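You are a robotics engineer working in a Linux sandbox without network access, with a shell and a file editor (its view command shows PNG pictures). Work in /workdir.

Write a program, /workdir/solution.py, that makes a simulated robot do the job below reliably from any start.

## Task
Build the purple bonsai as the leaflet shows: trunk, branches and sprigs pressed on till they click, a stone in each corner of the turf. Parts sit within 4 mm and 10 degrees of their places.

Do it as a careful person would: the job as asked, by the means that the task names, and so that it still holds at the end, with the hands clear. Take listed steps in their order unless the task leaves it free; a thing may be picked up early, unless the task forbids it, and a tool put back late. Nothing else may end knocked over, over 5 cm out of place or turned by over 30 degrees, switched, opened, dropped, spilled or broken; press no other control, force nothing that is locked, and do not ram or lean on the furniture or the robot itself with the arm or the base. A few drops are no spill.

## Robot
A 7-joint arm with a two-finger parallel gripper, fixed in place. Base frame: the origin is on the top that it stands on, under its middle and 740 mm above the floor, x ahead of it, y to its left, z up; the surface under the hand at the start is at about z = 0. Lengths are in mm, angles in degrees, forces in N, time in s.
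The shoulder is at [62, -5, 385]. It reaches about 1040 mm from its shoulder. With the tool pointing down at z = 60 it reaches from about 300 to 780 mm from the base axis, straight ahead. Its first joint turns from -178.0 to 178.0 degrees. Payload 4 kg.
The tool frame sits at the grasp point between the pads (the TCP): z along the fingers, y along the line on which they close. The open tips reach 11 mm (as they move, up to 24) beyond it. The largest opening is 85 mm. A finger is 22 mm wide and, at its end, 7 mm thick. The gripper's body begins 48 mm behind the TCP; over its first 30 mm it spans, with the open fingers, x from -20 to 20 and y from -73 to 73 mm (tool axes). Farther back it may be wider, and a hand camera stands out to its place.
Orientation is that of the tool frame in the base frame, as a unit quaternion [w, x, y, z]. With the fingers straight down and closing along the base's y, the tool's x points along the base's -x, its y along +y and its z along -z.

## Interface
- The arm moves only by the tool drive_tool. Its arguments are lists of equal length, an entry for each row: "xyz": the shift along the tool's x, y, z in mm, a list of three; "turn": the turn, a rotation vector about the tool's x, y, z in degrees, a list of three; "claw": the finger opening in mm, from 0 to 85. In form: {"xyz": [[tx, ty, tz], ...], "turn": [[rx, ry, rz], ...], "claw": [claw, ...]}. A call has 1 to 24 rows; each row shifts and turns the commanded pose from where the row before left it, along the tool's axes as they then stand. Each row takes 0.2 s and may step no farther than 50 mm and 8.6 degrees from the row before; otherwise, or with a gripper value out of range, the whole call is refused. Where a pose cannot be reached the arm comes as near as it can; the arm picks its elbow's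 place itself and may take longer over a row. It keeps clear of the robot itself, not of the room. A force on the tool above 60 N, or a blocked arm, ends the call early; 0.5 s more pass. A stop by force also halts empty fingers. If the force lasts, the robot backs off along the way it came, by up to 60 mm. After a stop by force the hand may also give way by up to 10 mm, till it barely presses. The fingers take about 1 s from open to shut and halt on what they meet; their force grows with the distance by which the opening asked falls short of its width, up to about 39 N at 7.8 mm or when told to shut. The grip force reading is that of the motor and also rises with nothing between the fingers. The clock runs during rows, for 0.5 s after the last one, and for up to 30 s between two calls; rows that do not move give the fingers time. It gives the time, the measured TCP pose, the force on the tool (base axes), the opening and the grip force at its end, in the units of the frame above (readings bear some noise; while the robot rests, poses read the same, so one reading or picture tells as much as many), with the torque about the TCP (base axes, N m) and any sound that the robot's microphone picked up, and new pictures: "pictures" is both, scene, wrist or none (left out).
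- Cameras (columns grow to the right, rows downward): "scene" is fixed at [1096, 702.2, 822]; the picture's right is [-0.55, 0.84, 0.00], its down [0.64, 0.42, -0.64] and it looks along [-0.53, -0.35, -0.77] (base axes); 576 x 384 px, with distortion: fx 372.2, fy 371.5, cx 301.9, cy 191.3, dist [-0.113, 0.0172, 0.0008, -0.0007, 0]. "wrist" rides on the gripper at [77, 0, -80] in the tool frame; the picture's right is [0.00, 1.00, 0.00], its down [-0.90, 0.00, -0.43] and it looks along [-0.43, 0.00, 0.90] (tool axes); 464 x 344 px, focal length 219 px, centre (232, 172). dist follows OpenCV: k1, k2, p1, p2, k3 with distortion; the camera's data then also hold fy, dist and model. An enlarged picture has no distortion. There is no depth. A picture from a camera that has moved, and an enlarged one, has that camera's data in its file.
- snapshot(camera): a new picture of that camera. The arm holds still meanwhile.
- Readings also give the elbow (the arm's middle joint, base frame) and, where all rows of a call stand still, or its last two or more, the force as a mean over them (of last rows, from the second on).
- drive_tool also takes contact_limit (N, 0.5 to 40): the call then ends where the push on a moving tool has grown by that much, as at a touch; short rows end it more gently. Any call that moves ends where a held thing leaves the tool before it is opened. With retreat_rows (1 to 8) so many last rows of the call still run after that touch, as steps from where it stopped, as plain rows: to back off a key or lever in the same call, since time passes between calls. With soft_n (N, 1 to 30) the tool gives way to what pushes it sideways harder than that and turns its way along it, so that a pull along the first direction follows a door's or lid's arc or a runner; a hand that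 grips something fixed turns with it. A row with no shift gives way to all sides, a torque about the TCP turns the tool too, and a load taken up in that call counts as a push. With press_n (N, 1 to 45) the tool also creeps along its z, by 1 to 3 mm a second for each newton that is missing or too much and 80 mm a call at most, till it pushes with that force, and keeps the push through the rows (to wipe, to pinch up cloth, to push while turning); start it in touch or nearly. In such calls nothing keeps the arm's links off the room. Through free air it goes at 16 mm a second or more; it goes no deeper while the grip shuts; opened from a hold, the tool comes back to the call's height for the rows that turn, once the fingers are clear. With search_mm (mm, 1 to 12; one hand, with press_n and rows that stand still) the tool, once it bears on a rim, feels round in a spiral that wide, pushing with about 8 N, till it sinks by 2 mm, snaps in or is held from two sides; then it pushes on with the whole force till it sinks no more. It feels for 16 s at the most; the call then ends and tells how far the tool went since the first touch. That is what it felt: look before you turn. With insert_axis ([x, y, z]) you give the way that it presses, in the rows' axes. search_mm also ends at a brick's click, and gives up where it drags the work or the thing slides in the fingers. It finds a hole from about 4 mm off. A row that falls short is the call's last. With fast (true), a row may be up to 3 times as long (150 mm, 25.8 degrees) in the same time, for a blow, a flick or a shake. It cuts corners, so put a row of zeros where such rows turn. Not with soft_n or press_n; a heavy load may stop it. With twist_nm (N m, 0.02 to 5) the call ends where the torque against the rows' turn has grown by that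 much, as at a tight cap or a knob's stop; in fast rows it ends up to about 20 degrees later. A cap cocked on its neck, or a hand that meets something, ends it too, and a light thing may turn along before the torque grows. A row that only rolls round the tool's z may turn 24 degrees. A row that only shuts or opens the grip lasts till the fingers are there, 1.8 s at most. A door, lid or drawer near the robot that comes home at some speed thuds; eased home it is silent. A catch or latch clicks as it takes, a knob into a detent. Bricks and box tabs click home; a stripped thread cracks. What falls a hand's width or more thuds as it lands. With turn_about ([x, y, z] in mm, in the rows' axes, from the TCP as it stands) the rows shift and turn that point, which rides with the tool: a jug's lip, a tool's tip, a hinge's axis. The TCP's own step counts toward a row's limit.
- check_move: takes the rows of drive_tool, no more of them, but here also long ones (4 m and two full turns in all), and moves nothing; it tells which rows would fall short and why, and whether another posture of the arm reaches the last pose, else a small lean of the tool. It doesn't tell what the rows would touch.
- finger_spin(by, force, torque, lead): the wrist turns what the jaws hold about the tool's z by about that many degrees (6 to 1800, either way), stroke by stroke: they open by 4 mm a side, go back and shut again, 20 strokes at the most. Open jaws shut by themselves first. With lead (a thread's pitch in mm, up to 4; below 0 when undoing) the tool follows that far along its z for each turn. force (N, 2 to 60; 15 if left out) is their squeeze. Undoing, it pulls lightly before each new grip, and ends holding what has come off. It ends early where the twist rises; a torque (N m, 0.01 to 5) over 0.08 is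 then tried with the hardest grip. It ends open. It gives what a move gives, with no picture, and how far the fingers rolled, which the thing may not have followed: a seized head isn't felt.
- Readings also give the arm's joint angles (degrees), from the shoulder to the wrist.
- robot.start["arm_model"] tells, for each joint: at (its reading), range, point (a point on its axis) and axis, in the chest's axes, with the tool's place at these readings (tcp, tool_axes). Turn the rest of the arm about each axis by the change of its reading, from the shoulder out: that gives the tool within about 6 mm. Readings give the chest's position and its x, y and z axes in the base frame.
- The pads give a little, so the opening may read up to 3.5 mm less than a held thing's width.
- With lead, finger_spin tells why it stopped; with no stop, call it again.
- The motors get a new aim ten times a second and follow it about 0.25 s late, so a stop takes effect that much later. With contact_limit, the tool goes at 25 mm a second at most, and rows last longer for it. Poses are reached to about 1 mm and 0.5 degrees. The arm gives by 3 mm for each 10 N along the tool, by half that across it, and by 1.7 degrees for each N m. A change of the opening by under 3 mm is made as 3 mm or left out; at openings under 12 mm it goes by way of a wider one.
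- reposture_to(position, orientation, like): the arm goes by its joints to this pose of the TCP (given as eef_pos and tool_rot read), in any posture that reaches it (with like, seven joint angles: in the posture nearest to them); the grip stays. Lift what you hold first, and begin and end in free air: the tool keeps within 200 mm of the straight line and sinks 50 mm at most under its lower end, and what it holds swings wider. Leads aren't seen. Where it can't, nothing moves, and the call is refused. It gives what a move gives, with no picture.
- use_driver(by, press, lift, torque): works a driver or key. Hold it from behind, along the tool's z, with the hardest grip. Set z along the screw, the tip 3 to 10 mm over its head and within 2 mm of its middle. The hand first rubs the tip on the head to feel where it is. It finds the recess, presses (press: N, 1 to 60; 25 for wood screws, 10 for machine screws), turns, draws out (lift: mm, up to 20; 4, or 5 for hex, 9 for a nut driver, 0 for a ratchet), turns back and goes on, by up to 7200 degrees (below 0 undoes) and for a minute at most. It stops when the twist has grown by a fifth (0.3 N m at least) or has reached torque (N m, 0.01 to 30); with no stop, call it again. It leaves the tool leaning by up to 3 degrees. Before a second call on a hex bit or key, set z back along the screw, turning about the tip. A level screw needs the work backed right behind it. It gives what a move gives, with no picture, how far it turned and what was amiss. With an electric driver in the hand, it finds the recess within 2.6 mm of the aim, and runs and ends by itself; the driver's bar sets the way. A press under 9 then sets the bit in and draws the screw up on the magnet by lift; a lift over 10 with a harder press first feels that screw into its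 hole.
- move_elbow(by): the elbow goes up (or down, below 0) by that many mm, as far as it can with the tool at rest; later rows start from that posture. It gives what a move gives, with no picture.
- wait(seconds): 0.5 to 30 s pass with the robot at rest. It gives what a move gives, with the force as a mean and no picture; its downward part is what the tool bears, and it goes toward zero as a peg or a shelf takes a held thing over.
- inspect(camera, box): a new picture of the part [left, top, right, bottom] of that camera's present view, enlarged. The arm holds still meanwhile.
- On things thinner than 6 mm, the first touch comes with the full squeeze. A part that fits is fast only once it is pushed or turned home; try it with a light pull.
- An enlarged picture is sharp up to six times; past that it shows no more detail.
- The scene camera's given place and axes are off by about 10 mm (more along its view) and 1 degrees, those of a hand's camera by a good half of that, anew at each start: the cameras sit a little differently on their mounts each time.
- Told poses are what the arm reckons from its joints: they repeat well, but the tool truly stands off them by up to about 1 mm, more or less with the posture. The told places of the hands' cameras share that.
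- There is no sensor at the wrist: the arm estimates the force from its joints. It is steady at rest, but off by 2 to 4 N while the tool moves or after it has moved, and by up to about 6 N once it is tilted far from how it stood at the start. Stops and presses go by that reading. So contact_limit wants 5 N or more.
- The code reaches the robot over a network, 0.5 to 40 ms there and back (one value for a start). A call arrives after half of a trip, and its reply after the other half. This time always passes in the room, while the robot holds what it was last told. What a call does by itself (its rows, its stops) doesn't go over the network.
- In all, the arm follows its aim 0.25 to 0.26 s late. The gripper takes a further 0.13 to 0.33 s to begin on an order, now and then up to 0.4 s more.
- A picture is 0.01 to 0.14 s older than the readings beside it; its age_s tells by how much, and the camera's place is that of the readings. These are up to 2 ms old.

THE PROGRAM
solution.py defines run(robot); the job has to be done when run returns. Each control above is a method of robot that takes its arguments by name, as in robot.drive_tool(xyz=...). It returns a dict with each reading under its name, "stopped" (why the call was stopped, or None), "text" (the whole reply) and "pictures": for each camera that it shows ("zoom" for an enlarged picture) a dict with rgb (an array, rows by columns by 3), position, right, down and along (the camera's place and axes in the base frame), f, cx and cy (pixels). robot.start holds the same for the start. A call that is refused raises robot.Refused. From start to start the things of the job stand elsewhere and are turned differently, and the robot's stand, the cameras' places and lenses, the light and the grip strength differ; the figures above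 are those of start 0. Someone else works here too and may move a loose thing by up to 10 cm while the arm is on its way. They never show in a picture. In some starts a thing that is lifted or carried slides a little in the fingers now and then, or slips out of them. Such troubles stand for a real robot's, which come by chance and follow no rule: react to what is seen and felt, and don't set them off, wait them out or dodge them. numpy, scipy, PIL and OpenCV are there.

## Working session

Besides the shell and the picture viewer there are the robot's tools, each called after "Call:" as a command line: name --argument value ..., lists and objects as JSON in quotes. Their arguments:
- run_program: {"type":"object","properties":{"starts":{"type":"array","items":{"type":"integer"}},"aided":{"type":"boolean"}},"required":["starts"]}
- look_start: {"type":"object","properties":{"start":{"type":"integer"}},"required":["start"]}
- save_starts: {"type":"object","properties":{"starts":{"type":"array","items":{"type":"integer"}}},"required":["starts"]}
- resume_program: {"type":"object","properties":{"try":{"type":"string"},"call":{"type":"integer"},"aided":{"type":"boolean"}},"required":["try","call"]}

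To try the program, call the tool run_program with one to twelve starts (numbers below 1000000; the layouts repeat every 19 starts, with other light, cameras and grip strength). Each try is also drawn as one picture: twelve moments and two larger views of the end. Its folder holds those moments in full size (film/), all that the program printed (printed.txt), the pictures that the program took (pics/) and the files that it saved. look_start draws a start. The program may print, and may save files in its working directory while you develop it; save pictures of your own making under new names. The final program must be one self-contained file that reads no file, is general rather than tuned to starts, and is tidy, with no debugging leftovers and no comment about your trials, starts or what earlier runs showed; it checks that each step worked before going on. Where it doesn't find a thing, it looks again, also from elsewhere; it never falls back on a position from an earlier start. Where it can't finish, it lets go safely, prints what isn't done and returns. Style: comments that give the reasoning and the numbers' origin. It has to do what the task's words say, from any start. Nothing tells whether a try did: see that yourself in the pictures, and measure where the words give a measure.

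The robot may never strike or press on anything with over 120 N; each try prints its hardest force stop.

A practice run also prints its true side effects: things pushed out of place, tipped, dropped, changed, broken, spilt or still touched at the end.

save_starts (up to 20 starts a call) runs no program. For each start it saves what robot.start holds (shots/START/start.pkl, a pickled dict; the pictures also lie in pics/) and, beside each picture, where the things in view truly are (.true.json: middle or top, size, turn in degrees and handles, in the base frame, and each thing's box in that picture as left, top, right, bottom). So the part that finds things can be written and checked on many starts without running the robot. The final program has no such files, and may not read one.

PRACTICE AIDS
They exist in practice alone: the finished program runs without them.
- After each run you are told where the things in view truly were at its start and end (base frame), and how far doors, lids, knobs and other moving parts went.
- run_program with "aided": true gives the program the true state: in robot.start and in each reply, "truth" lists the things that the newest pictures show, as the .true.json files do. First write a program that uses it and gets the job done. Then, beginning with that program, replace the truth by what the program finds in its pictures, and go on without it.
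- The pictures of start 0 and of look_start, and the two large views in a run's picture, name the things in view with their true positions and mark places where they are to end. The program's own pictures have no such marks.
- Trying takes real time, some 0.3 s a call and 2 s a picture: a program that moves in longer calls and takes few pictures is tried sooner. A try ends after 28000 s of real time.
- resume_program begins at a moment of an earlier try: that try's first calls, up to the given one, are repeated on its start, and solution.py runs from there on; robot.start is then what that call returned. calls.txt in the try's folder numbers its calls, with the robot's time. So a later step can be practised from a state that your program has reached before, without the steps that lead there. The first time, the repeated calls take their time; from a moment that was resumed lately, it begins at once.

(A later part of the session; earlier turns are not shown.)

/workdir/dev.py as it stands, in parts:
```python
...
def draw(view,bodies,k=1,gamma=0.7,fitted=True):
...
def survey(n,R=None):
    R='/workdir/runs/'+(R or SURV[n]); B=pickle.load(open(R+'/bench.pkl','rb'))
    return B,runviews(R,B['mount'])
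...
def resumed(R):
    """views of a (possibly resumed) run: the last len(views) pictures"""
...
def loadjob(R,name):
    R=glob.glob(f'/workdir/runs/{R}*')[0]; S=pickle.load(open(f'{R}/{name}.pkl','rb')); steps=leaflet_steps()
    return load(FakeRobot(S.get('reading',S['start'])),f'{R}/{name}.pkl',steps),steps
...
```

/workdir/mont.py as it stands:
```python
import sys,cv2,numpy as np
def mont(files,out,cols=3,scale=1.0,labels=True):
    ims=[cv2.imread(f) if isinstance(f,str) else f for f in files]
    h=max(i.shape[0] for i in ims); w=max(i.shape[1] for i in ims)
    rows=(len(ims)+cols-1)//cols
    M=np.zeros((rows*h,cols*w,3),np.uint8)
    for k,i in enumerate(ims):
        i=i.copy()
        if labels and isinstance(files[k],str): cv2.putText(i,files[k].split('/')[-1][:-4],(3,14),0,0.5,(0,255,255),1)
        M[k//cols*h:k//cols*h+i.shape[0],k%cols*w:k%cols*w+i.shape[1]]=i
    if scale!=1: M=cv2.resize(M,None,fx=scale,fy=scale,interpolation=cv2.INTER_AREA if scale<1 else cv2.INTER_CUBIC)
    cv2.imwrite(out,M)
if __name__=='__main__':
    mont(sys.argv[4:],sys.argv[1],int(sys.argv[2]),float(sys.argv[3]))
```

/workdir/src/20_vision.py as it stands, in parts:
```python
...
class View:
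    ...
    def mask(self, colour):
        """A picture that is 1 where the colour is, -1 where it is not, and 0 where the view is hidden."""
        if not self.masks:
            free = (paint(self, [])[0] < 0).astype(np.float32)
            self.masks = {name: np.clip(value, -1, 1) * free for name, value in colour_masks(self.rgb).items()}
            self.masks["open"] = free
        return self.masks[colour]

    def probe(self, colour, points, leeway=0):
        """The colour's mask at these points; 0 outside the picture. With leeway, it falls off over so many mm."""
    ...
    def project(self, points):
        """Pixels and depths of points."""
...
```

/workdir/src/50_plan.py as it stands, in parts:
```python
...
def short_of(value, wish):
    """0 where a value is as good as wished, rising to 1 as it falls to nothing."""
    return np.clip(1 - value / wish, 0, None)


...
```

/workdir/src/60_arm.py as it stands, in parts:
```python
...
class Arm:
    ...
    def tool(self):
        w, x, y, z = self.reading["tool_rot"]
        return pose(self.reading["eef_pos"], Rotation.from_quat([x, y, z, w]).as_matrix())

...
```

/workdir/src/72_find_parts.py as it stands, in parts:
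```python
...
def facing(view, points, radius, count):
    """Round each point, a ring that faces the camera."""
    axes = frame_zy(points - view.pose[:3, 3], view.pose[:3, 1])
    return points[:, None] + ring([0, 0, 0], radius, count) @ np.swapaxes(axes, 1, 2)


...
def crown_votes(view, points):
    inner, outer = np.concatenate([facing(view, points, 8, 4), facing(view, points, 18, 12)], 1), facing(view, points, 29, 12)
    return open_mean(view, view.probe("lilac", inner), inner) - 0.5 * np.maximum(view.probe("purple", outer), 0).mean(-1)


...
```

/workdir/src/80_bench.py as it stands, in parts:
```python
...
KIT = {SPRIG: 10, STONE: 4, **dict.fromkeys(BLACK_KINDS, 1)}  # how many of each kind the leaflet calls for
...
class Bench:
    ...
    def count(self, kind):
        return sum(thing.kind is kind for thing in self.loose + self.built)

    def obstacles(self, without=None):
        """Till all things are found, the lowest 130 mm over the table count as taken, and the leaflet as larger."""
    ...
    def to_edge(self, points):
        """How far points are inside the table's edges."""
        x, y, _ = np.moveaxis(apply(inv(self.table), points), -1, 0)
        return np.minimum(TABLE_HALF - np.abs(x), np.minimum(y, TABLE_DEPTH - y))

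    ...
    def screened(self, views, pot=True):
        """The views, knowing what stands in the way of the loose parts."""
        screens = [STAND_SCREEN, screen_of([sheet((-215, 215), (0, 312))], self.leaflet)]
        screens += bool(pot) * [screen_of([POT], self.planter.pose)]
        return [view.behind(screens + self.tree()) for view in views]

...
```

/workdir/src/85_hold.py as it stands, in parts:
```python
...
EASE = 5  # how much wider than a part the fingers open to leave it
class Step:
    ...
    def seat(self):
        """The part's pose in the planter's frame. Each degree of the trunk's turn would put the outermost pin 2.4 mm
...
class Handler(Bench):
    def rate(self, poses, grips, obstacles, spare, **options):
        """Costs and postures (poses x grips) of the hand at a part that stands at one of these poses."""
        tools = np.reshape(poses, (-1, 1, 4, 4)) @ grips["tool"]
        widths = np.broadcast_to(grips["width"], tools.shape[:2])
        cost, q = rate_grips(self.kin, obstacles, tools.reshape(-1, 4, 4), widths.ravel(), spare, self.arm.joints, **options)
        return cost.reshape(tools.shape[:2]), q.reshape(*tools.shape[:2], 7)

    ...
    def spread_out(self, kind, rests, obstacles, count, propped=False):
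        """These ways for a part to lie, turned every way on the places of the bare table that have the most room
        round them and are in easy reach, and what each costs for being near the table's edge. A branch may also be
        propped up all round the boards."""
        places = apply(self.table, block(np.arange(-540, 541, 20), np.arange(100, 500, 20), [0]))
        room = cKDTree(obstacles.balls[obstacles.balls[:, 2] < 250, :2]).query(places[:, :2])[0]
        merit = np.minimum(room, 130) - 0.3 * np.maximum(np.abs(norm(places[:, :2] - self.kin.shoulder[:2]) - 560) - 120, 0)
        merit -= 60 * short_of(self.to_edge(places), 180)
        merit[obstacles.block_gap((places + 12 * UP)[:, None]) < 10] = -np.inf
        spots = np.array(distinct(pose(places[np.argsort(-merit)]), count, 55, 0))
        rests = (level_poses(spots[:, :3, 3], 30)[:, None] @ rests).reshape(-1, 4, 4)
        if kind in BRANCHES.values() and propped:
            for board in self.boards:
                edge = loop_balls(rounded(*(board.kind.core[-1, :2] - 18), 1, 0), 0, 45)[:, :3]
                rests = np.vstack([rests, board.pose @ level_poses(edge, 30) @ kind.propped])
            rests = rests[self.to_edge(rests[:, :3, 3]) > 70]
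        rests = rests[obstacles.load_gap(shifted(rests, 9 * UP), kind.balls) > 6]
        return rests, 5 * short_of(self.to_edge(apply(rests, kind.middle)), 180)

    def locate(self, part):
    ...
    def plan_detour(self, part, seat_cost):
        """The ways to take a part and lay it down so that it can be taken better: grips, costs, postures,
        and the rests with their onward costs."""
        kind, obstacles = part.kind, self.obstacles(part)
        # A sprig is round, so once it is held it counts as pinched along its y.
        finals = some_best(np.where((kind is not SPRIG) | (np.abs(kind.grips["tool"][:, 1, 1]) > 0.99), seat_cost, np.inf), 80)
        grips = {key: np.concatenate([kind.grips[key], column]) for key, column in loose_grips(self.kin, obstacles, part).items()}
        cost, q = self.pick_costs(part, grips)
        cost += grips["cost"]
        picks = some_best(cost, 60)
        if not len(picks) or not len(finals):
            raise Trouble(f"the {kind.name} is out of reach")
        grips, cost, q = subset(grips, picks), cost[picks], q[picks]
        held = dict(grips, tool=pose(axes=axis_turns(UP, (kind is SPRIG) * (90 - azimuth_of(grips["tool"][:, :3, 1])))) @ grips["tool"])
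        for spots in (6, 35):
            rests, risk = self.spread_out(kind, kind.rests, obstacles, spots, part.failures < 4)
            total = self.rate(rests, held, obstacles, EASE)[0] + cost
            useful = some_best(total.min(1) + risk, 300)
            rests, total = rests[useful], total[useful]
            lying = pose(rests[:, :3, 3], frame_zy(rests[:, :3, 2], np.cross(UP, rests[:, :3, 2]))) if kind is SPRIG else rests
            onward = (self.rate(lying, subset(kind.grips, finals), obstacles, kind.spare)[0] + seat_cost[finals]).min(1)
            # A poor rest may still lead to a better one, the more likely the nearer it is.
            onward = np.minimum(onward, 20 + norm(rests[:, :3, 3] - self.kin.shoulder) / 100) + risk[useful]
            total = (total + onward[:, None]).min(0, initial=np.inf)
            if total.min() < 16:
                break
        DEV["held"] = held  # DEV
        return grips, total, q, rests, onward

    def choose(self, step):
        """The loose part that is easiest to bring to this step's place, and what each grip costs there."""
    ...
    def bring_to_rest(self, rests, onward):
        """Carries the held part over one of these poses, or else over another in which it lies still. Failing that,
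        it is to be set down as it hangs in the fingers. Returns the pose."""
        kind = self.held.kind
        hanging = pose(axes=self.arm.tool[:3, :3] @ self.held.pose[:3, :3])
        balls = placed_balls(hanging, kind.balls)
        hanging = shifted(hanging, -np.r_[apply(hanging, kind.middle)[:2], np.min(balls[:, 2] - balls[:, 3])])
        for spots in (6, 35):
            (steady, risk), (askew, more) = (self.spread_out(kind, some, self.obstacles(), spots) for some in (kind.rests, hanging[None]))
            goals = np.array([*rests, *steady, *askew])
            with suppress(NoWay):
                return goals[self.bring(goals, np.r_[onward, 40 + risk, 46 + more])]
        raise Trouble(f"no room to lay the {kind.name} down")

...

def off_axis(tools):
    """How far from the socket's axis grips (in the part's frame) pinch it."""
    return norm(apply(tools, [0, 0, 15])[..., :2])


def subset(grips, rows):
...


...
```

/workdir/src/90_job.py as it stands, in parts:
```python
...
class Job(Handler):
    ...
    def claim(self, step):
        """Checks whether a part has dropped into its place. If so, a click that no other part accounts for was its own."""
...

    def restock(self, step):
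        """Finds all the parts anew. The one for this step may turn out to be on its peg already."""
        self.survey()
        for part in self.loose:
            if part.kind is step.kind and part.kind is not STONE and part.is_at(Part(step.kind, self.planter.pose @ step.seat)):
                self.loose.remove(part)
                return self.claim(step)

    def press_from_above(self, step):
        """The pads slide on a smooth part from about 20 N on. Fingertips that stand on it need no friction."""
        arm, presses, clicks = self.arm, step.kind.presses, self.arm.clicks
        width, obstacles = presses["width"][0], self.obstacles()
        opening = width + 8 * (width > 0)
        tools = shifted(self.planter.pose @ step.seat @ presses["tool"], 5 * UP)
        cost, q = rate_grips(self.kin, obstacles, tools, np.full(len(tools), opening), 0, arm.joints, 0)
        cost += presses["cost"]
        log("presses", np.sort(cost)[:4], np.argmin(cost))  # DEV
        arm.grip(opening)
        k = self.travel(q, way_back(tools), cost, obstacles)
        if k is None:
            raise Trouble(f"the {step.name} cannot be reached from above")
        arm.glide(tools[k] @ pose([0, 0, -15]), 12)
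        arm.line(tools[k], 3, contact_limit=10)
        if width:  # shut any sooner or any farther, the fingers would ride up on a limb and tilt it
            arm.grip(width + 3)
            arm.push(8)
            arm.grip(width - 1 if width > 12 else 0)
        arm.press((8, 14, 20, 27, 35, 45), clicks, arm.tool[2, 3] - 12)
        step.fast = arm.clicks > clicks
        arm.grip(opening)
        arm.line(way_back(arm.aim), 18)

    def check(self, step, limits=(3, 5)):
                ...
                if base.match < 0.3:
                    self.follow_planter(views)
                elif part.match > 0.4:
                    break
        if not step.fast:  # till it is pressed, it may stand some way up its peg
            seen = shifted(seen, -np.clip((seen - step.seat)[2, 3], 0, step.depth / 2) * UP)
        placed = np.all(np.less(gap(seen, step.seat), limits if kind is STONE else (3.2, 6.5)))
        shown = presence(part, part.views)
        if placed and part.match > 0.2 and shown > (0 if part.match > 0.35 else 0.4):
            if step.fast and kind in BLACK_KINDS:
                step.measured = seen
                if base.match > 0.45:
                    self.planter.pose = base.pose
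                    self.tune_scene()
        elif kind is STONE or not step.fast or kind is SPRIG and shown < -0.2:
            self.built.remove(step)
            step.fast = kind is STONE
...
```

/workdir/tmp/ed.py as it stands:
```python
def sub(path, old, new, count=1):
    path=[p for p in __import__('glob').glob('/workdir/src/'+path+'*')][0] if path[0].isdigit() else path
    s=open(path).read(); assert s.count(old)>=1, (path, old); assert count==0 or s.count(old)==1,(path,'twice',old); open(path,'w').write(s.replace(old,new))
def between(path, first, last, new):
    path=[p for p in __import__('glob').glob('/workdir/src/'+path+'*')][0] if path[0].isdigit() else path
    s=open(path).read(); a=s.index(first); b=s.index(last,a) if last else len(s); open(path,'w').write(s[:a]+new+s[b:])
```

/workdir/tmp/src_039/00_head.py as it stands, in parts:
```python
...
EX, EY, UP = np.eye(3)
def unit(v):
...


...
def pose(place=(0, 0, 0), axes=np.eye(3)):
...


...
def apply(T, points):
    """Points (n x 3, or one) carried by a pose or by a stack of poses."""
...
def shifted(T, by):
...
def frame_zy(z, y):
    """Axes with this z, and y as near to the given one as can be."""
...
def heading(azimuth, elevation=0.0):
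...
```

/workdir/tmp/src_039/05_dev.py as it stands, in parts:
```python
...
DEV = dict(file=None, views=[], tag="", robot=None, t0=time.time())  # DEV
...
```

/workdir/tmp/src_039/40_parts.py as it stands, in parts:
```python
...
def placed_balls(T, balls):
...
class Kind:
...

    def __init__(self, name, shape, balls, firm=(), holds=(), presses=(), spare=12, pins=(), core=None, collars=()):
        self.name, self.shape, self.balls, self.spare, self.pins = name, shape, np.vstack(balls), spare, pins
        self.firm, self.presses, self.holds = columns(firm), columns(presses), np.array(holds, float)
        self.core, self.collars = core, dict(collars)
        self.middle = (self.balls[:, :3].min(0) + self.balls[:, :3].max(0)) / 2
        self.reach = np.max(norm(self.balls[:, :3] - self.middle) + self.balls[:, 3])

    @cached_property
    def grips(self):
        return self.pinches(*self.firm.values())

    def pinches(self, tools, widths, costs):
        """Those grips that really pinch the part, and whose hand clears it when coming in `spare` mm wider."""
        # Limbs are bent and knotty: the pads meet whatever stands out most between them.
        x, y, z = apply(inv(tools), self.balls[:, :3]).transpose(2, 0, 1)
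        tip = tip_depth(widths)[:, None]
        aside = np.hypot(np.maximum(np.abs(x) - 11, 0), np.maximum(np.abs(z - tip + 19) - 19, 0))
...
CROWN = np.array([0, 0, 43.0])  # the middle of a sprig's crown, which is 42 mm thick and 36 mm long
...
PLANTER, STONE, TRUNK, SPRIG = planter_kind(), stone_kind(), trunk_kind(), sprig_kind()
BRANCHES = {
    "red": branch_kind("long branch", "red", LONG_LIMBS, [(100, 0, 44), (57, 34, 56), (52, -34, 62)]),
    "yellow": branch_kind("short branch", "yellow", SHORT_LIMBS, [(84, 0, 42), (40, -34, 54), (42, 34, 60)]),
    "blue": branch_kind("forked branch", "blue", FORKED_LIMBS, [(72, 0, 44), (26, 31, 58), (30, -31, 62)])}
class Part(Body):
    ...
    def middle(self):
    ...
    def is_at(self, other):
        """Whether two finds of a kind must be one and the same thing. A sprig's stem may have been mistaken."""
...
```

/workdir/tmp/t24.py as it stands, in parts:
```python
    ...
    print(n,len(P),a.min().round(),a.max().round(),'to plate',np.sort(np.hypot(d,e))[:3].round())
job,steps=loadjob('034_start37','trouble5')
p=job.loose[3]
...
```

```bash
cd /workdir; sed -n 3195,3425p runs/044_start12/log.txt | grep -v "pic \|route\|drive\|^ *[0-9]* *$" | cut -c1-220 | head -80
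```

```text
2202 FORCED DROP sprig 3 on the short branch False
2204 wait {'seconds': 0.6} -> t2771 [440.9, 207.0, 296.7] F[-1.4, -2.0, 0.2] w56.0 
2205 wait {'seconds': 0.5} -> t2773 [440.8, 207.0, 296.7] F[-1.3, -2.2, 0.1] w0.0 
2210 wait {'seconds': 0.5} -> t2780 [440.5, 207.0, 347.9] F[-1.4, -2.0, -1.1] w0.0 
2211 reposture_to {} -> t2783 [365.8, 209.8, 377.6] F[-1.6, -2.1, -0.9] w30.0 
2211    dq [-2. -0. -1.  0. -0.  0.  0.] dt 1.7 [  33.    8.  -11.  118. -142.  -38.  -71.] [  58.   -3.    0.  126. -137.  -45.  -86.]
2212 wait {'seconds': 0.5} -> t2784 [366.0, 209.8, 377.6] F[-1.5, -1.9, -1.2] w30.0 
2212 picture 293 after f462
2214 reposture_to {} -> t2786 [397.7, 237.9, 383.8] F[-2.1, -2.0, -0.5] w30.0 
2214    dq [-0.  0. -0.  0.  0.  0. -0.] dt 2.1 [  56.   -2.   -1.  126. -138.  -44.  -85.] [  58.   12.   -1.  106. -143.  -64. -112.]
2215 reposture_to {} -> t2788 [398.1, 272.6, 377.3] F[-2.5, -2.1, -0.3] w30.0 
2215    dq [ 1. -0.  1.  0. -0.  0.  0.] dt 2.0 [  58.   12.   -1.  106. -143.  -64. -112.] [  60.   27.    0.   87. -149.  -84. -139.]
2216 wait {'seconds': 0.5} -> t2789 [398.2, 272.4, 377.3] F[-2.4, -2.1, -0.3] w30.0 
2216 picture 294 after f463
2216 check [ 0.3 -0.   0.7] [-0.  -0.1 -0.2] match 0.74 0.56 presence -0.06 base [ 0.3 -0.1 -0. ]
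2216 TROUBLE the sprig 3 on the short branch is not in its place
2216 STATE trouble11 t 2788.8
2217 ranks [1.5]
2218 reposture_to {} -> t2790 [406.5, 259.2, 364.3] F[-1.6, 0.2, -0.8] w30.0 
2218    dq [ 1. -0.  1.  0. -0.  0.  0.] dt 0.9 [  61.   27.    1.   87. -149.  -83. -139.] [  59.   27.    0.   90. -148.  -81. -139.]
2219 wait {'seconds': 0.5} -> t2792 [406.3, 259.4, 364.5] F[-1.7, 0.3, -1.2] w30.0 
2219 picture 295 locate f425
2221 reposture_to {} -> t2794 [401.1, 245.1, 366.5] F[-0.7, -1.7, -0.6] w30.0 
2221    dq [-1. -0. -1.  0.  0. -0.  0.] dt 2.5 [  60.   27.    1.   90. -148.  -80. -139.] [  62.   17.    1.  105. -141.  -66. -103.]
2222 reposture_to {} -> t2797 [375.5, 236.7, 359.3] F[-0.8, -0.8, 0.0] w30.0 
2222    dq [-3.  0. -4. -0.  0. -0. -0.] dt 2.5 [  60.   17.   -0.  105. -140.  -66. -103.] [  63.    7.    0.  121. -133.  -51.  -67.]
2223 wait {'seconds': 0.5} -> t2798 [375.6, 236.6, 359.2] F[-0.6, -0.7, 0.1] w30.0 
2223 picture 296 locate f425
2223 stock [] 5
2225 reposture_to {} -> t2800 [494.5, 262.2, 414.7] F[-0.9, -2.4, -0.4] w30.0 
2225    dq [ 1.  0.  1. -0. -1. -0.  1.] dt 2.2 [  60.    8.   -4.  121. -132.  -52.  -67.] [  41.    5.   -2.  123. -103.  -21.  -72.]
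2226 reposture_to {} -> t2802 [499.5, 239.8, 419.0] F[-0.9, -2.0, 0.4] w30.0 
2226    dq [ 9. -0.  9.  0. -3. -0.  2.] dt 2.3 [  41.    5.   -2.  123. -104.  -21.  -71.] [ 21.   2.  -1. 125. -74.  10. -76.]
2228 reposture_to {} -> t2805 [401.9, 156.1, 362.8] F[-0.1, 0.1, -0.6] w30.0 
2228    dq [17. -1. 17.  1.  0. -0.  0.] dt 2.4 [ 30.   2.   8. 126. -77.  10. -74.] [  2.  -1.   0. 128. -45.  41. -80.]
2229 wait {'seconds': 0.5} -> t2806 [401.6, 156.4, 363.0] F[-0.7, -0.8, -0.7] w30.0 
2229 picture 297 locate f425
2229 stock [] 5
2230 reposture_to {} -> t2808 [367.3, 149.3, 413.1] F[-1.4, -0.4, 0.4] w30.0 
2230    dq [ 1. -0.  1.  0.  0. -0. -0.] dt 1.5 [ 19.  -2.  17. 128. -45.  40. -80.] [ 15. -12.   9. 125. -31.  47. -71.]
2231 reposture_to {} -> t2809 [336.4, 119.9, 454.8] F[-1.1, -1.6, -0.7] w30.0 
2231    dq [-0. -0. -0. -0. -0.  0. -0.] dt 1.4 [ 15. -12.   9. 126. -31.  46. -71.] [ 10. -22.   0. 122. -17.  53. -61.]
2232 wait {'seconds': 0.5} -> t2810 [336.6, 120.1, 454.4] F[-1.2, -1.9, -0.8] w30.0 
2232 picture 298 search f355
2234 reposture_to {} -> t2813 [308.4, 157.2, 429.2] F[-0.2, -1.5, -0.5] w30.0 
2234    dq [-2.  0. -2. -0. -1. -0.  1.] dt 2.6 [  9. -22.  -0. 122. -17.  53. -62.] [ 40. -14.   0. 117.   8.  61. -27.]
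2235 reposture_to {} -> t2815 [311.7, 228.3, 456.6] F[-1.6, -1.9, 0.3] w30.0 
2235    dq [-4.  0. -4. -0. -0. -0.  1.] dt 2.4 [ 37. -14.  -2. 116.   8.  61. -26.] [ 70.  -6.   0. 111.  33.  69.   9.]
2236 wait {'seconds': 0.5} -> t2816 [311.9, 228.2, 456.7] F[-1.7, -2.0, 0.3] w30.0 
2237 picture 299 search f355
2238 reposture_to {} -> t2818 [358.3, 219.0, 464.8] F[-1.5, -0.5, -0.5] w30.0 
2238    dq [-1. -0. -1.  0.  0. -0. -0.] dt 1.7 [ 66.  -6.  -3. 111.  33.  69.   9.] [50.  5. -2. 94. 19. 80. 10.]
2238 reposture_to {} -> t2819 [417.5, 209.3, 474.3] F[-0.3, -0.8, -1.7] w30.0 
2238    dq [ 1.  0.  1. -0. -0.  0.  0.] dt 1.5 [48.  5. -3. 94. 19. 80. 10.] [33. 15. -1. 77.  5. 90. 10.]
2239 reposture_to {} -> t2821 [490.2, 177.8, 489.3] F[-1.3, 0.2, -1.7] w30.0 
2239    dq [ 0.  0.  0. -0. -0.  0.  0.] dt 1.4 [34. 15.  0. 76.  5. 90. 10.] [ 17.  25.   0.  59.  -8. 101.  11.]
2240 wait {'seconds': 0.5} -> t2822 [490.0, 178.1, 489.3] F[-1.7, 0.0, -2.0] w30.0 
2240 picture 300 search f355
2243 long branch [(np.float64(1.27), np.float64(0.79), array([360., 132.,  25.])), (np.float64(1.25), np.float64(0.78), array([360., 132.,  26.])), (np.float64(0.46), np.float64(0.18), array([374., 128.,  33.])), (np.flo
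2243 stock [('sprig', 417, 88, 21, 90), ('long ', 360, 132, 25, 144)] 4
2243 TROUBLE the sprig is not where it was
2243 STATE trouble12 t 2821.9
2246 reposture_to {} -> t2827 [339.4, 222.6, 314.2] F[0.6, 1.2, -0.3] w30.0 
2246    dq [-2.  0. -2. -0.  1. -0. -0.] dt 2.4 [ 17.  26.   0.  59.  -8. 101.  11.] [ 25.  25.   0.  98. -16.  76.   9.]
2247 wait {'seconds': 0.5} -> t2828 [339.8, 222.6, 314.2] F[0.7, 1.1, -0.2] w30.0 
2247 picture 301 near f219
2249 reposture_to {} -> t2831 [263.2, 281.7, 325.5] F[-0.9, 0.2, -1.7] w30.0 
2249    dq [-1. -0. -2. -0.  1. -0. -1.] dt 2.5 [ 24.  25.  -2.  98. -15.  76.   8.] [47. 21. -1. 99. -6. 75. 42.]
2250 reposture_to {} -> t2833 [180.9, 324.2, 343.0] F[-1.2, 0.1, -1.4] w30.0 
2250    dq [-1.  0. -1. -0.  0.  0. -1.] dt 2.4 [46. 20. -3. 99. -6. 74. 41.] [ 71.  16.   0. 101.   2.  73.  75.]
2251 wait {'seconds': 0.5} -> t2834 [181.1, 324.1, 342.8] F[-1.2, -0.1, -1.6] w30.0 
2251 picture 302 near f219
2252 reposture_to {} -> t2837 [222.2, 258.8, 330.2] F[-0.8, 0.9, -0.8] w30.0 
2252    dq [-1. -0. -1.  0.  0. -0. -1.] dt 2.7 [ 70.  16.  -1. 100.   2.  73.  75.] [ 54.  14.  -1. 107.  -3.  71.  36.]
2254 reposture_to {} -> t2840 [241.2, 199.5, 319.5] F[-0.4, 1.0, -1.2] w30.0 
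2254    dq [ 0. -0.  0. -0. -0.  0. -0.] dt 2.7 [ 53.  14.  -2. 107.  -3.  71.  36.] [ 37.  12.  -1. 114.  -9.  70.  -2.]
2255 reposture_to {} -> t2842 [245.2, 150.5, 312.5] F[0.1, 2.0, -2.6] w30.0 
2255    dq [ 2. -0.  3.  0. -0.  0.  0.] dt 2.6 [ 37.  12.  -0. 114. -10.  70.  -2.] [ 20.  10.  -0. 120. -15.  68. -40.]
2256 reposture_to {} -> t2845 [241.3, 113.9, 307.4] F[0.9, 0.8, -1.6] w30.0 
2256    dq [-0.  0. -0. -0. -0.  0.  0.] dt 2.6 [ 22.   9.   2. 120. -16.  68. -40.] [  3.   7.  -0. 127. -21.  66. -78.]
```

```bash
cd /workdir; cat > tmp/t52.py <<'E'
import sys; sys.path.insert(0,'/workdir')
from dev import *
job,steps=loadjob('044_start12','trouble11'); V=resumed('044_start12')
part=[p for p in job.loose if p.middle[2]>100][0]
views=job.screened([V[293],V[294]],pot=False)
ims=[]
for v in views:
    pts=apply(part.pose,CROWN)[None]
    inner, outer = np.concatenate([facing(v, pts, 8, 4), facing(v, pts, 18, 12)], 1), facing(v, pts, 29, 12)
    print(v.probe('lilac',inner).round(1),v.probe('open',inner).round(1),v.probe('purple',outer).round(1),crown_votes(v,pts))
    im=draw(v,[part],1); m=(v.probe('open',np.zeros((1,3))),)
    ims.append(im); ims.append(cv2.cvtColor((255*np.clip(0.5+0.5*v.mask('lilac'),0,1)).astype(np.uint8),cv2.COLOR_GRAY2BGR) if hasattr(v,'mask') else im)
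cv2.imwrite('tmp/a.png',np.vstack([np.hstack([cv2.resize(i,(560,420)) for i in ims[k:k+2]]) for k in (0,2)]))
E
sed -n 1,175p src/20_vision.py; python tmp/t52.py
```

```text
# ---------------------------------------------------------------- pictures and model fitting

# The hand camera's nominal place and axes (right, down, along) in the tool frame, from the robot's description.
NOMINAL_MOUNT = pose([77, 0, -80], frame_zy([-0.4305, 0, 0.9026], [-0.9026, 0, -0.4305]))
MOUNT_PLAY = np.array([6, 6, 12, 0.7, 0.7, 0.7])  # its mounting error, from the same source
ARM_PLAY = np.array([0.3, 0.3, 0.3, 0.05, 0.05, 0.05])  # how far a told tool pose is off, from posture to posture
SCENE_DOUBT = np.array([15, 15, 15, 1, 1, 1])  # the scene camera's mounting error
SCENE_PLAY = np.array([1, 1, 1, 0.1, 0.1, 0.1])  # what is left of it after calibrating

# For each colour, the mix of red, green and blue that drops across its outline against wood, turf or black.
COLOUR_MIX = {
    "black": (-0.7, -0.3, 0), "white": (0, 0.2, 0.8), "grey": (0.5, 0, 0.5), "green": (-1.0, 1.3, -0.3),
    "red": (0.8, -1.0, 0.2), "yellow": (0.4, 0.6, -1.2), "blue": (-0.7, 0, 0.7),
    "stone": (0, 0, 0), "lilac": (0, 0, 0),  # told by their hue instead, as their shaded sides are darker than the table
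    "hidden": (0, 0, 0),  # hides what is behind it, but its own outline is not trusted
    "leaves": (0, 0, 0),  # the same, but a stem in front of them is still made out
}
COLOURS = list(COLOUR_MIX)
WOOD = np.array([1, 0.85, 0.63])  # red : green : blue of the lit table, as a camera with no colour cast sees it


def colour_gains(pixels):
    """The factors that take a camera's colour cast away, from pixels that mostly show wood."""
    pixels = pixels[pixels.max(1) < 250] + 5.0
    if len(pixels) < 50:
        return np.ones(3)
    lit = pixels[pixels.sum(1) >= np.median(pixels.sum(1))]
    gains = WOOD / np.median(lit / lit[:, :1], 0)
    return gains / gains.mean()


def balanced(rgb, gains):
    """A channel at its limit was really brighter still: white has to stay white."""
    out = rgb * np.float32(gains)
    return out + np.clip((rgb - np.float32(243)) / 10, 0, 1) * (out.max(-1, keepdims=True) - out)


def colour_masks(rgb):
    """How far each pixel is inside each colour class. Ratios of channels stand changes of light: the wood's
    shadows are browner than the wood, and white has about 1 : 0.97 : 0.9."""
    r, g, b = cv2.split(cv2.GaussianBlur(rgb, (0, 0), 0.6) + 5)
    bright = max(np.percentile(r[::4, ::4], 85), 150)
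    warm = (b / r)[::4, ::4][(r > 0.6 * bright)[::4, ::4]]
    warm = warm[(warm > 0.45) & (warm < 0.76)]
    pale = 1.25 * np.clip(np.median(warm) if warm.size > 300 else 0.62, 0.57, 0.68)  # between wood and white, in this light
    # A stem has 1.45 : 1 : 1.3 in the light, but 1.35 to 1.8 : 1 : 0.97 in its crown's shade; leaves are deeper purple.
    shaded = np.minimum.reduce([(b / g - 0.86) / 0.06, (r / g - 1.24) / 0.06, (2.1 - r / b) / 0.2])
    lilac = np.maximum((np.minimum(r, b) / g - 1.1) / 0.07, shaded)
    soft = cv2.GaussianBlur(rgb, (0, 0), 1.5) + 5  # the turf is as dark as the black parts, but green on the whole
    turf = (soft[..., 1] / np.maximum(soft[..., 0], soft[..., 2]) - 1.14) / 0.05
    return dict(
        white=np.minimum.reduce([(b / r - pale) / 0.04, (r / g - 0.87) / 0.04, (g / bright - 0.55) / 0.08]),
        black=np.minimum.reduce([(0.55 - r / bright) / 0.08, (0.3 * r + 4 - np.abs(r - b)) / 5, -turf]),
        wood=np.minimum.reduce([(pale - b / r) / 0.04, (1 - g / r) / 0.03, (g / r - 0.6) / 0.05, (r / bright - 0.4) / 0.08]),
        lilac=lilac,
        purple=(np.minimum(r, b) / g - 1.55) / 0.15,
        stem=np.minimum(lilac, (1.6 - (r + b) / 2 / g) / 0.07),
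        pallor=b / r * np.clip(r / bright / 0.6, 0, 1),  # not a class: stones are paler than the table, boards less pale
        green=(g / np.maximum(r, b) - 1.07) / 0.07,
        turf=turf,
        red=np.minimum((r / np.maximum(g, b) - 1.85) / 0.2, (r - 60) / 15),
        yellow=np.minimum.reduce([(g / b - 2.1) / 0.25, (g / r - 0.68) / 0.04, (r - 70) / 15]),
        blue=np.minimum((b / r - 1.5) / 0.2, (g / r - 1.1) / 0.1))


class View:
    """A picture with its camera, the tool's pose at the time, and the body of the robot, which hides things in it.
    The scene camera has no mount on the hand."""

    def __init__(self, picture, screen, tool, mount=None):
        self.raw, self.rgb = picture["rgb"], balanced(picture["rgb"], picture.get("gains", 1))
        self.size = np.array(self.rgb.shape[1::-1])
        self.focal = np.array([picture["f"], picture.get("fy", picture["f"])])
        self.centre = np.array([picture["cx"], picture["cy"]]) - 0.5  # told from the corner of the first pixel
        self.dist = np.array(picture.get("dist", [0] * 5), float)
        self.tool, self.screens, self.fixed = tool, [screen], mount is None
        self.pose = told_camera(picture) if self.fixed else tool @ mount
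        self.play = SCENE_PLAY if self.fixed else ARM_PLAY
        self.masks = {}

    def behind(self, screens):
        """The same view with more things in it that only hide others."""
        view = copy(self)
        view.screens, view.masks = self.screens + screens, {}
        return view

    def mask(self, colour):
        """A picture that is 1 where the colour is, -1 where it is not, and 0 where the view is hidden."""
        if not self.masks:
            free = (paint(self, [])[0] < 0).astype(np.float32)
            self.masks = {name: np.clip(value, -1, 1) * free for name, value in colour_masks(self.rgb).items()}
            self.masks["open"] = free
        return self.masks[colour]

    def probe(self, colour, points, leeway=0):
        """The colour's mask at these points; 0 outside the picture. With leeway, it falls off over so many mm."""
        pixels, depth = self.project(points)
        if not leeway:
            return sample(self.mask(colour), pixels, 0) * (depth > 5)
        if (colour, "distance") not in self.masks:
            self.masks[colour, "distance"] = cv2.distanceTransform((self.mask(colour) <= 0).astype(np.uint8), cv2.DIST_L2, 3)
        miss = sample(self.masks[colour, "distance"], pixels) * depth / self.focal[0]
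        return np.maximum(1 - 2 * miss / leeway, -1) * self.probe("open", points)

    def blobs(self, colour, least=3):
        """Middles and areas of the patches of a colour, the largest first."""
        _, _, stats, middles = cv2.connectedComponentsWithStats((self.mask(colour) > 0).astype(np.uint8))
        order = 1 + np.argsort(-stats[1:, cv2.CC_STAT_AREA])
        order = order[stats[order, cv2.CC_STAT_AREA] >= least]
        return middles[order], stats[order, cv2.CC_STAT_AREA]

    def project(self, points):
        """Pixels and depths of points."""
        local = (points - self.pose[:3, 3]) @ self.pose[:3, :3]
        depth = local[..., 2]
        flat = local[..., :2] / np.maximum(depth, 1.0)[..., None]
        if self.dist.any():
            r2 = np.minimum(np.sum(flat ** 2, -1, keepdims=True), 2.0)
            flat = flat * (1 + self.dist[0] * r2 + self.dist[1] * r2 ** 2)
        return flat * self.focal + self.centre, depth

    def rays(self, pixels):
        bent = (np.asarray(pixels, float) - self.centre) / self.focal
        flat = bent
        for _ in range(8 if self.dist.any() else 0):
            r2 = np.sum(flat ** 2, -1, keepdims=True)
            flat = bent / (1 + self.dist[0] * r2 + self.dist[1] * r2 ** 2)
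        return unit(np.concatenate([flat, np.ones_like(flat[..., :1])], -1) @ self.pose[:3, :3].T)

    def on_level(self, pixels, z):
        """Where the rays of these pixels meet the level z."""
        rays = self.rays(pixels)
        return self.pose[:3, 3] + rays * ((z - self.pose[2, 3]) / np.minimum(rays[..., 2], -0.02))[..., None]

    def shows(self, points, border=2):
        pixels, depth = self.project(points)
        return (depth > 5) & np.all((pixels >= border) & (pixels <= self.size - 1 - border), -1)


def told_camera(picture):
    axes = np.stack([picture["right"], picture["down"], picture["along"]], 1)
    return pose(picture["position"], Rotation.from_matrix(axes).as_matrix())


def sample(image, pixels, outside=None):
    """The image's values at pixel positions of any shape, interpolated."""
    flat = np.ascontiguousarray(np.clip(pixels, -1e4, 1e4), np.float32).reshape(-1, 2)
    width = 1024  # remap wants a two-dimensional map of moderate size
    grid = np.zeros((len(flat) // width + 1, width, 2), np.float32)
    grid.reshape(-1, 2)[:len(flat)] = flat
    mode = dict(borderMode=cv2.BORDER_REPLICATE) if outside is None else dict(borderValue=(outside,) * 4)
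    values = cv2.remap(image, grid, None, cv2.INTER_LINEAR, **mode)
    return values.reshape((-1,) + image.shape[2:])[:len(flat)].reshape(pixels.shape[:-1] + image.shape[2:])


def ring(centre, radius, count=32):
    return np.asarray(centre, float) + radius * heading(np.arange(count) * 360.0 / count)


def drum(x, y, low, high, radius, top_radius=None, count=32):
    """The corners of an upright cylinder or cone."""
    return np.vstack([ring([x, y, low], radius, count), ring([x, y, high], top_radius or radius, count)])


def block(xs, ys, zs):
    return np.array([[x, y, z] for x in xs for y in ys for z in zs], float)


class Shape:
    """What a thing looks like: convex solids (colour, corners) and black limbs, chains of balls (x, y, z, radius)."""

    def __init__(self, solids, limbs=()):
        self.solids = [(COLOURS.index(colour), np.asarray(corners, float)) for colour, corners in solids]
        self.limbs = [np.asarray(limb, float) for limb in limbs]

[[ 1.  0.  0.  0.  1. -1. -1. -1. -1.  0.  1.  1. -1.  0.  0.  0.]] [[1. 0. 0. 0. 1. 1. 1. 1. 1. 0. 1. 1. 1. 0. 0. 0.]] [[-0. -1. -1. -1. -1. -0. -1. -1. -1. -0. -0. -0.]] [-0.11]
[[ 0.  0.  0.  0.  0.  0.  0.  0.  0.  0.  0.  0.  0.  0.  0. -0.]] [[0. 0. 0. 0. 0. 0. 0. 0. 0. 0. 0. 0. 0. 0. 0. 0.]] [[-0. -0. -0. -0. -0. -0. -0. -0. -0. -1. -1. -0.]] [0.]
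```

View /workdir/tmp/a.png

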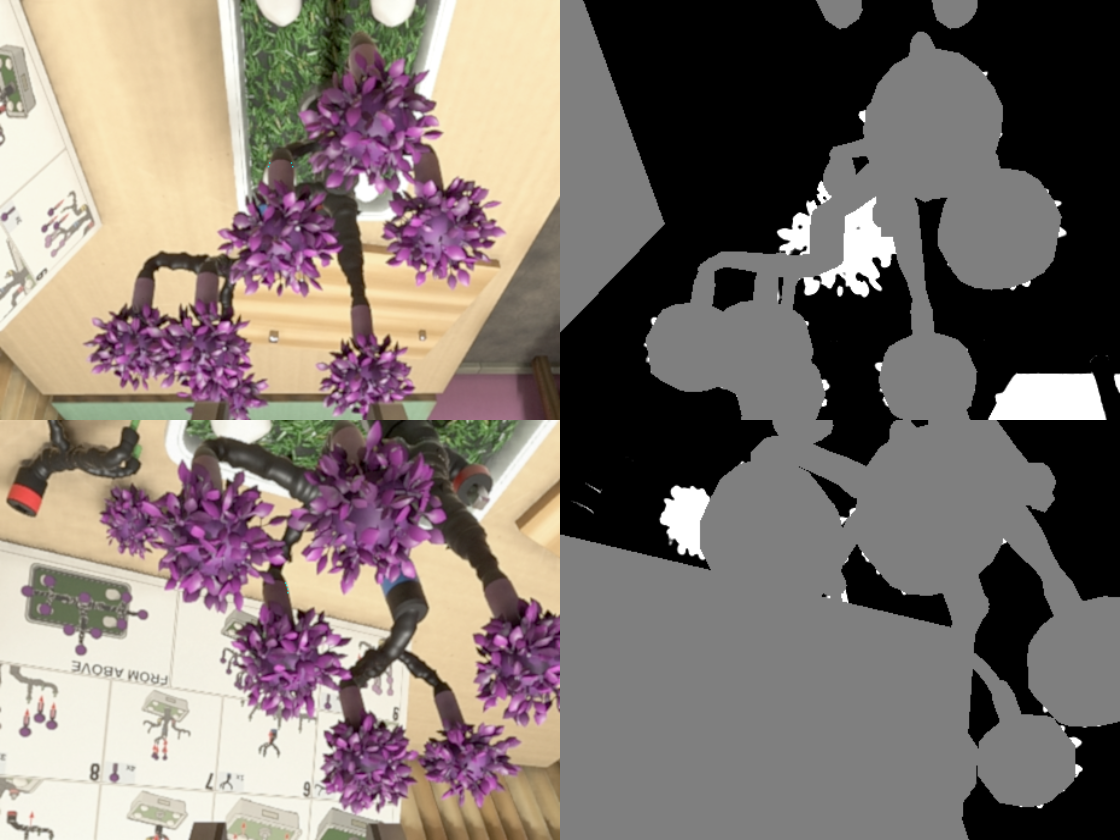

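```bash
cd /workdir; sed -n 175,290p src/20_vision.py; cat >> tmp/t52.py <<'E'
for v in views:
    print(v.project(apply(part.pose,[CROWN,[0,0,0],[0,0,60]]))[0]*560/v.size[0], v.size, unit(v.pose[:3,3]-part.middle))
print(part.pose, job.planter.pose@steps[-1].seat,[ (s.name,s.seat[:3,3]) for s in steps[-3:]])
E
python tmp/t52.py
```

```text
    def pieces(self, eye):
        """Convex pieces (colour, corners) that have the thing's outline as seen from this point of its frame."""
        out = list(self.solids)
        circle = ring([0, 0, 0], 1.0, 16)
        for limb in self.limbs:
            facing = frame_zy(limb[:, :3] - eye, unit([0.31, 0.83, 0.47]))
            discs = limb[:, None, :3] + limb[:, 3, None, None] * (circle @ np.swapaxes(facing, 1, 2))
            out += [(COLOURS.index("black"), discs[k:k + 2].reshape(-1, 3)) for k in range(len(limb) - 1)]
        return out


class Body:
    """A shape at a pose: in the base frame or, if held, in the tool frame. A fit may move it by about `play`
    (three shifts, three turns, one standard deviation, along its frame's parent axes); None keeps it still."""

    def __init__(self, shape, at, play=None, held=False, pivot=(0, 0, 0)):
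        self.shape, self.pose, self.held, self.pivot = shape, at, held, np.array(pivot, float)
        self.play = None if play is None else np.array(play, float)
        self.focus = np.inf  # only the outline within this distance of the pivot counts
        self.match, self.seen, self.seen_in = 0.0, 0, []

    def placed(self, view):
        return view.tool @ self.pose if self.held else self.pose


def screen_of(solids, at=np.eye(4), held=False):
    return Body(Shape([("hidden", corners) for corners in solids]), at, held=held)


def paint(view, bodies):
    """Paints the pieces of the bodies and the view's screens from far to near. Returns the picture of piece numbers
    (-1: none) and the pieces as (body number, piece number, colour, corners, pixels, outline's corner numbers)."""
    pieces = []
    for number, body in enumerate(bodies + view.screens):
        T = body.placed(view)
        for index, (colour, corners) in enumerate(body.shape.pieces(apply(inv(T), view.pose[:3, 3]))):
            colour = colour if number < len(bodies) else COLOURS.index("hidden")
            corners = apply(T, corners)
            pixels, depth = view.project(corners)
            if depth.min() > 5 and (pixels.max(0) > 0).all() and (pixels.min(0) < view.size).all():
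                hull = cv2.convexHull(pixels.astype(np.float32), returnPoints=False)[:, 0]
                pieces.append((norm(corners - view.pose[:3, 3]).max(), (number, index, colour, corners, pixels, hull)))
    pieces = [piece for _, piece in sorted(pieces, key=lambda p: -p[0])]
    label = np.full(view.size[::-1], -1, np.int32)
    for k, (_, _, _, _, pixels, hull) in enumerate(pieces):
        cv2.fillConvexPoly(label, np.round(np.clip(pixels[hull], -3e4, 3e4) * 16).astype(np.int32), k, shift=4)
    return label, pieces


def outline(view, bodies, spacing=4.0):
    """Points along the visible outlines, a few pixels apart, as a dict of arrays; None if there are none."""
    label, pieces = paint(view, bodies)
    rows = []
    for k, (number, index, colour, corners, pixels, hull) in enumerate(pieces):
        if COLOURS[colour] in ("hidden", "leaves") or len(hull) < 3:
            continue
        after = np.roll(hull, -1)
        side = pixels[after] - pixels[hull]
        length = norm(side)
        ends = np.cumsum(length)
        along = np.arange((k * 0.618 % 1) * spacing, ends[-1], spacing)
        edge = np.searchsorted(ends, along)
        share = 1 - (ends[edge] - along) / np.maximum(length[edge], 1e-9)
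        rows.append(np.column_stack([
            corners[hull[edge]] + share[:, None] * (corners[after[edge]] - corners[hull[edge]]),
            unit(side[edge, ::-1] * [1, -1]), np.tile([number, index, colour], (len(edge), 1)),
            hull[edge], after[edge], share]))
    if not rows:
        return None
    rows = np.vstack(rows)
    rows = rows[view.shows(rows[:, :3], 5)]
    pixels, normal, colour = view.project(rows[:, :3])[0], rows[:, 3:5], rows[:, 7]
    colour_of = np.array([p[2] for p in pieces] + [-1])

    def colour_at(offset):
        u, v = np.round(pixels + offset * normal).astype(int).T
        return colour_of[label[v, u]]

    # Only edges count that have the piece's colour on their inside and another one outside.
    outside, hidden = colour_at(1.6), COLOURS.index("hidden")
    keep = (colour_at(-1.2) == colour) & (outside != hidden) & (outside != colour) & (colour_at(3.5) != colour)
    keep &= (outside != COLOURS.index("leaves")) | (colour == COLOURS.index("lilac"))
    if not keep.any():
        return None
    rows, mixes = rows[keep], np.array(list(COLOUR_MIX.values()))
    return dict(point=rows[:, :3], normal=rows[:, 3:5], body=rows[:, 5].astype(int), piece=rows[:, 6].astype(int),
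                **{name: rows[:, 7] == COLOURS.index(name) for name in ("black", "stone", "lilac")},
                mix=mixes[rows[:, 7].astype(int)] - mixes[outside[keep]], corners=rows[:, 8:10].astype(int), share=rows[:, 10])


def stem_colour(view, pixels, outward, distances):
    """The stem's mask at these distances beyond some edge pixels; outward is 1 mm across the edge."""
    return np.array([sample(view.mask("stem"), pixels + distance * outward, 0) for distance in distances])


def stem_step(view, pixels, outward):
    """From -2 to 2, how well these pixels part stem colour from the rest."""
    return np.mean(stem_colour(view, pixels, outward, (-0.5, -1.2, -2.5)) - stem_colour(view, pixels, outward, (0.5, 1.2, 2.5)), 0)


def measure_outline(view, bodies, reach):
    """The outline's points, each with how far outside it (pixels, within reach mm) the picture has its edge,
    how clear that edge is (0 to 1) and how that distance changes as the point moves (pixels per mm)."""
    o = outline(view, bodies)
    if o is None:
        return None
    pixels, depth = view.project(o["point"])
    o["scale"] = view.focal[0] / depth
    step = np.maximum(reach * o["scale"] / 10, 0.4)
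    ticks = np.arange(-12, 13)
    spots = pixels[:, None] + (step[:, None] * ticks)[..., None] * o["normal"][:, None]
    line = sample(view.rgb, spots)

    def fall(profile):
        return np.pad(profile[:, :-4] + profile[:, 1:-3] - profile[:, 3:-1] - profile[:, 4:], ((0, 0), (2, 2)), "edge") / 2
[[ 1.  0.  0.  0.  1. -1. -1. -1. -1.  0.  1.  1. -1.  0.  0.  0.]] [[1. 0. 0. 0. 1. 1. 1. 1. 1. 0. 1. 1. 1. 0. 0. 0.]] [[-0. -1. -1. -1. -1. -0. -1. -1. -1. -0. -0. -0.]] [-0.11]
[[ 0.  0.  0.  0.  0.  0.  0.  0.  0.  0.  0.  0.  0.  0.  0. -0.]] [[0. 0. 0. 0. 0. 0. 0. 0. 0. 0. 0. 0. 0. 0. 0. 0.]] [[-0. -0. -0. -0. -0. -0. -0. -0. -0. -1. -1. -0.]] [0.]
[[279.87 238.19]
 [279.97 165.37]
 [279.83 270.8 ]] [464 344] [-0.74  0.    0.67]
[[287.02 237.64]
 [273.74 165.74]
 [292.96 269.82]] [464 344] [-0.37  0.64  0.67]
[[ -1.    -0.01  -0.   445.88]
 [  0.01  -1.    -0.   207.08]
 [ -0.    -0.     1.   205.82]
 [  0.     0.     0.     1.  ]] [[ -1.    -0.01  -0.   445.68]
 [  0.01  -1.    -0.   207.37]
 [ -0.    -0.     1.   205.11]
 [  0.     0.     0.     1.  ]] [('sprig 1 on the short branch', array([116.86,  -1.3 , 187.09])), ('sprig 2 on the short branch', array([ 72.67, -34.96, 199.36])), ('sprig 3 on the short branch', array([ 75.2 ,  33.04, 205.24]))]
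```

```bash
cd /workdir/tmp; cat > e1.py <<'E'
from ed import *
sub('40','''    @cached_property
    def propped(self):''','''    def on_table(self, axes):
        """The pose with these axes in which it touches a level top at z = 0, its middle over the origin."""
        balls = placed_balls(pose(axes=axes), self.balls)
        return pose(-np.r_[(axes @ self.middle)[:2], np.min(balls[:, 2] - balls[:, 3])], axes)

    @cached_property
    def on_edge(self):
        """A branch that lies upside down is 130 degrees from lying on its side, more than the hand can turn it over
        a table. Let go in these poses, on the end of a side twig, it tips the rest of the way by itself."""
        ups = np.vstack([heading(np.array([-105, 105]), elevation) for elevation in (0, 15, 30)])
        return np.array([self.on_table(frame_zy(up, EX).T) for up in ups])

    @cached_property
    def propped(self):''')
sub('85','''        for spots in (6, 35):
            rests, risk = self.spread_out(kind, kind.rests, obstacles, spots, part.failures < 4)
''','''        ways = np.vstack([kind.rests, kind.on_edge]) if upside_down(kind, part.pose) else kind.rests
        for spots in (6, 35):
            rests, risk = self.spread_out(kind, ways, obstacles, spots, part.failures < 4)
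''')
sub('85','''        return rests, 5 * short_of(self.to_edge(apply(rests, kind.middle)), 180)
''','''        return rests, 5 * short_of(self.to_edge(apply(rests, kind.middle)), 180) + 10 * upside_down(kind, rests)
''')
sub('85','''        round them and are in easy reach, and what each costs for being near the table's edge. A branch may also be
        propped up all round the boards."""''','''        round them and are in easy reach, and what each costs for being near the table's edge or upside down. A branch
        may also be propped up all round the boards."""''')
sub('85','''        hanging = pose(axes=self.arm.tool[:3, :3] @ self.held.pose[:3, :3])
        balls = placed_balls(hanging, kind.balls)
        hanging = shifted(hanging, -np.r_[apply(hanging, kind.middle)[:2], np.min(balls[:, 2] - balls[:, 3])])
''','''        hanging = kind.on_table(self.arm.tool[:3, :3] @ self.held.pose[:3, :3])
''')
sub('85','''def off_axis(tools):''','''def upside_down(kind, poses):
    return (kind in BRANCHES.values()) & (poses[..., 2, 2] < -0.3)


def off_axis(tools):''')
sub('90','''        if placed and part.match > 0.2 and shown > (0 if part.match > 0.35 else 0.4):''','''        if placed and part.match > max(0.37 - 0.4 * shown, 0.2):  # amid the tree, one of the two signs may be weak''')
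between('90','    def restock(self, step):','    def press_from_above','''    def restock(self, step):
        """Finds all the parts anew. One that is missing, or is found at this step's peg, may sit on it already."""
        self.survey()
        seated = Part(step.kind, self.planter.pose @ step.seat)
        if step.kind is not STONE:
            self.loose = [part for part in self.loose if part.kind is not step.kind or not part.is_at(seated)]
            if self.count(step.kind) < KIT[step.kind]:
                self.claim(step)

''')
E
python e1.py; cd ..; cat > tmp/t50.py <<'E'
import sys; sys.path.insert(0,'/workdir')
from dev import *
for R,S in (('044_start15','trouble3'),('044_start12','trouble5')):
    job,steps=loadjob(R,S)
    step=steps[5]; part,seat_cost=job.choose(step); kind=part.kind
    print('part up in own frame',part.pose[2,:3].round(2),part.middle.round())
    for f in (1,5):
        part.failures=f; t=time.time()
        grips,total,q,rests,onward=job.plan_detour(part,seat_cost)
        k=np.argmin(total); held=DEV['held']; ob=job.obstacles(part)
        c=job.rate(rests,subset(held,[k]),ob,EASE)[0][:,0]+onward
        print(np.sort(total)[:5].round(1),np.isfinite(total).sum(),'rest up',rests[np.argmin(c)][2,:3].round(2),'onward',onward[np.argmin(c)].round(1),'grip',grips['tool'][k][:3,3].round(),(part.pose@grips['tool'][k])[:3,2].round(2),(rests[np.argmin(c)]@grips['tool'][k])[:3,2].round(2),'%.0f s'%(time.time()-t))
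E
python tmp/t50.py
```

```text
part up in own frame [ 0.58 -0.11 -0.8 ] [582. 113.  26.]
[32.1 32.5 34.2 35.6 37.1] 85 rest up [-0.26 -0.97  0.  ] onward 25.9 grip [ 7. -7. -8.] [ 0.33 -0.07 -0.94] [ 0.79 -0.58 -0.22] 6 s
[14.7 16.2 37.1 37.9 38.1] 81 rest up [-0.26 -0.97  0.  ] onward 8.8 grip [ 5. -9. -8.] [ 0.47 -0.11 -0.87] [ 0.7  -0.63 -0.34] 7 s
part up in own frame [ 0.59 -0.11 -0.8 ] [361. 132.  24.]
[10.2 13.5 14.  14.3 14.4] 64 rest up [-0.25 -0.93  0.26] onward 5.6 grip [ 68. -16.  25.] [ 0.38 -0.54 -0.75] [ 0.91 -0.13 -0.39] 1 s
[11.  11.8 13.1 14.2 16.7] 68 rest up [-0.26 -0.97  0.  ] onward 6.8 grip [ 74. -17.  27.] [ 0.54 -0.64 -0.54] [ 0.67 -0.22 -0.71] 1 s
```

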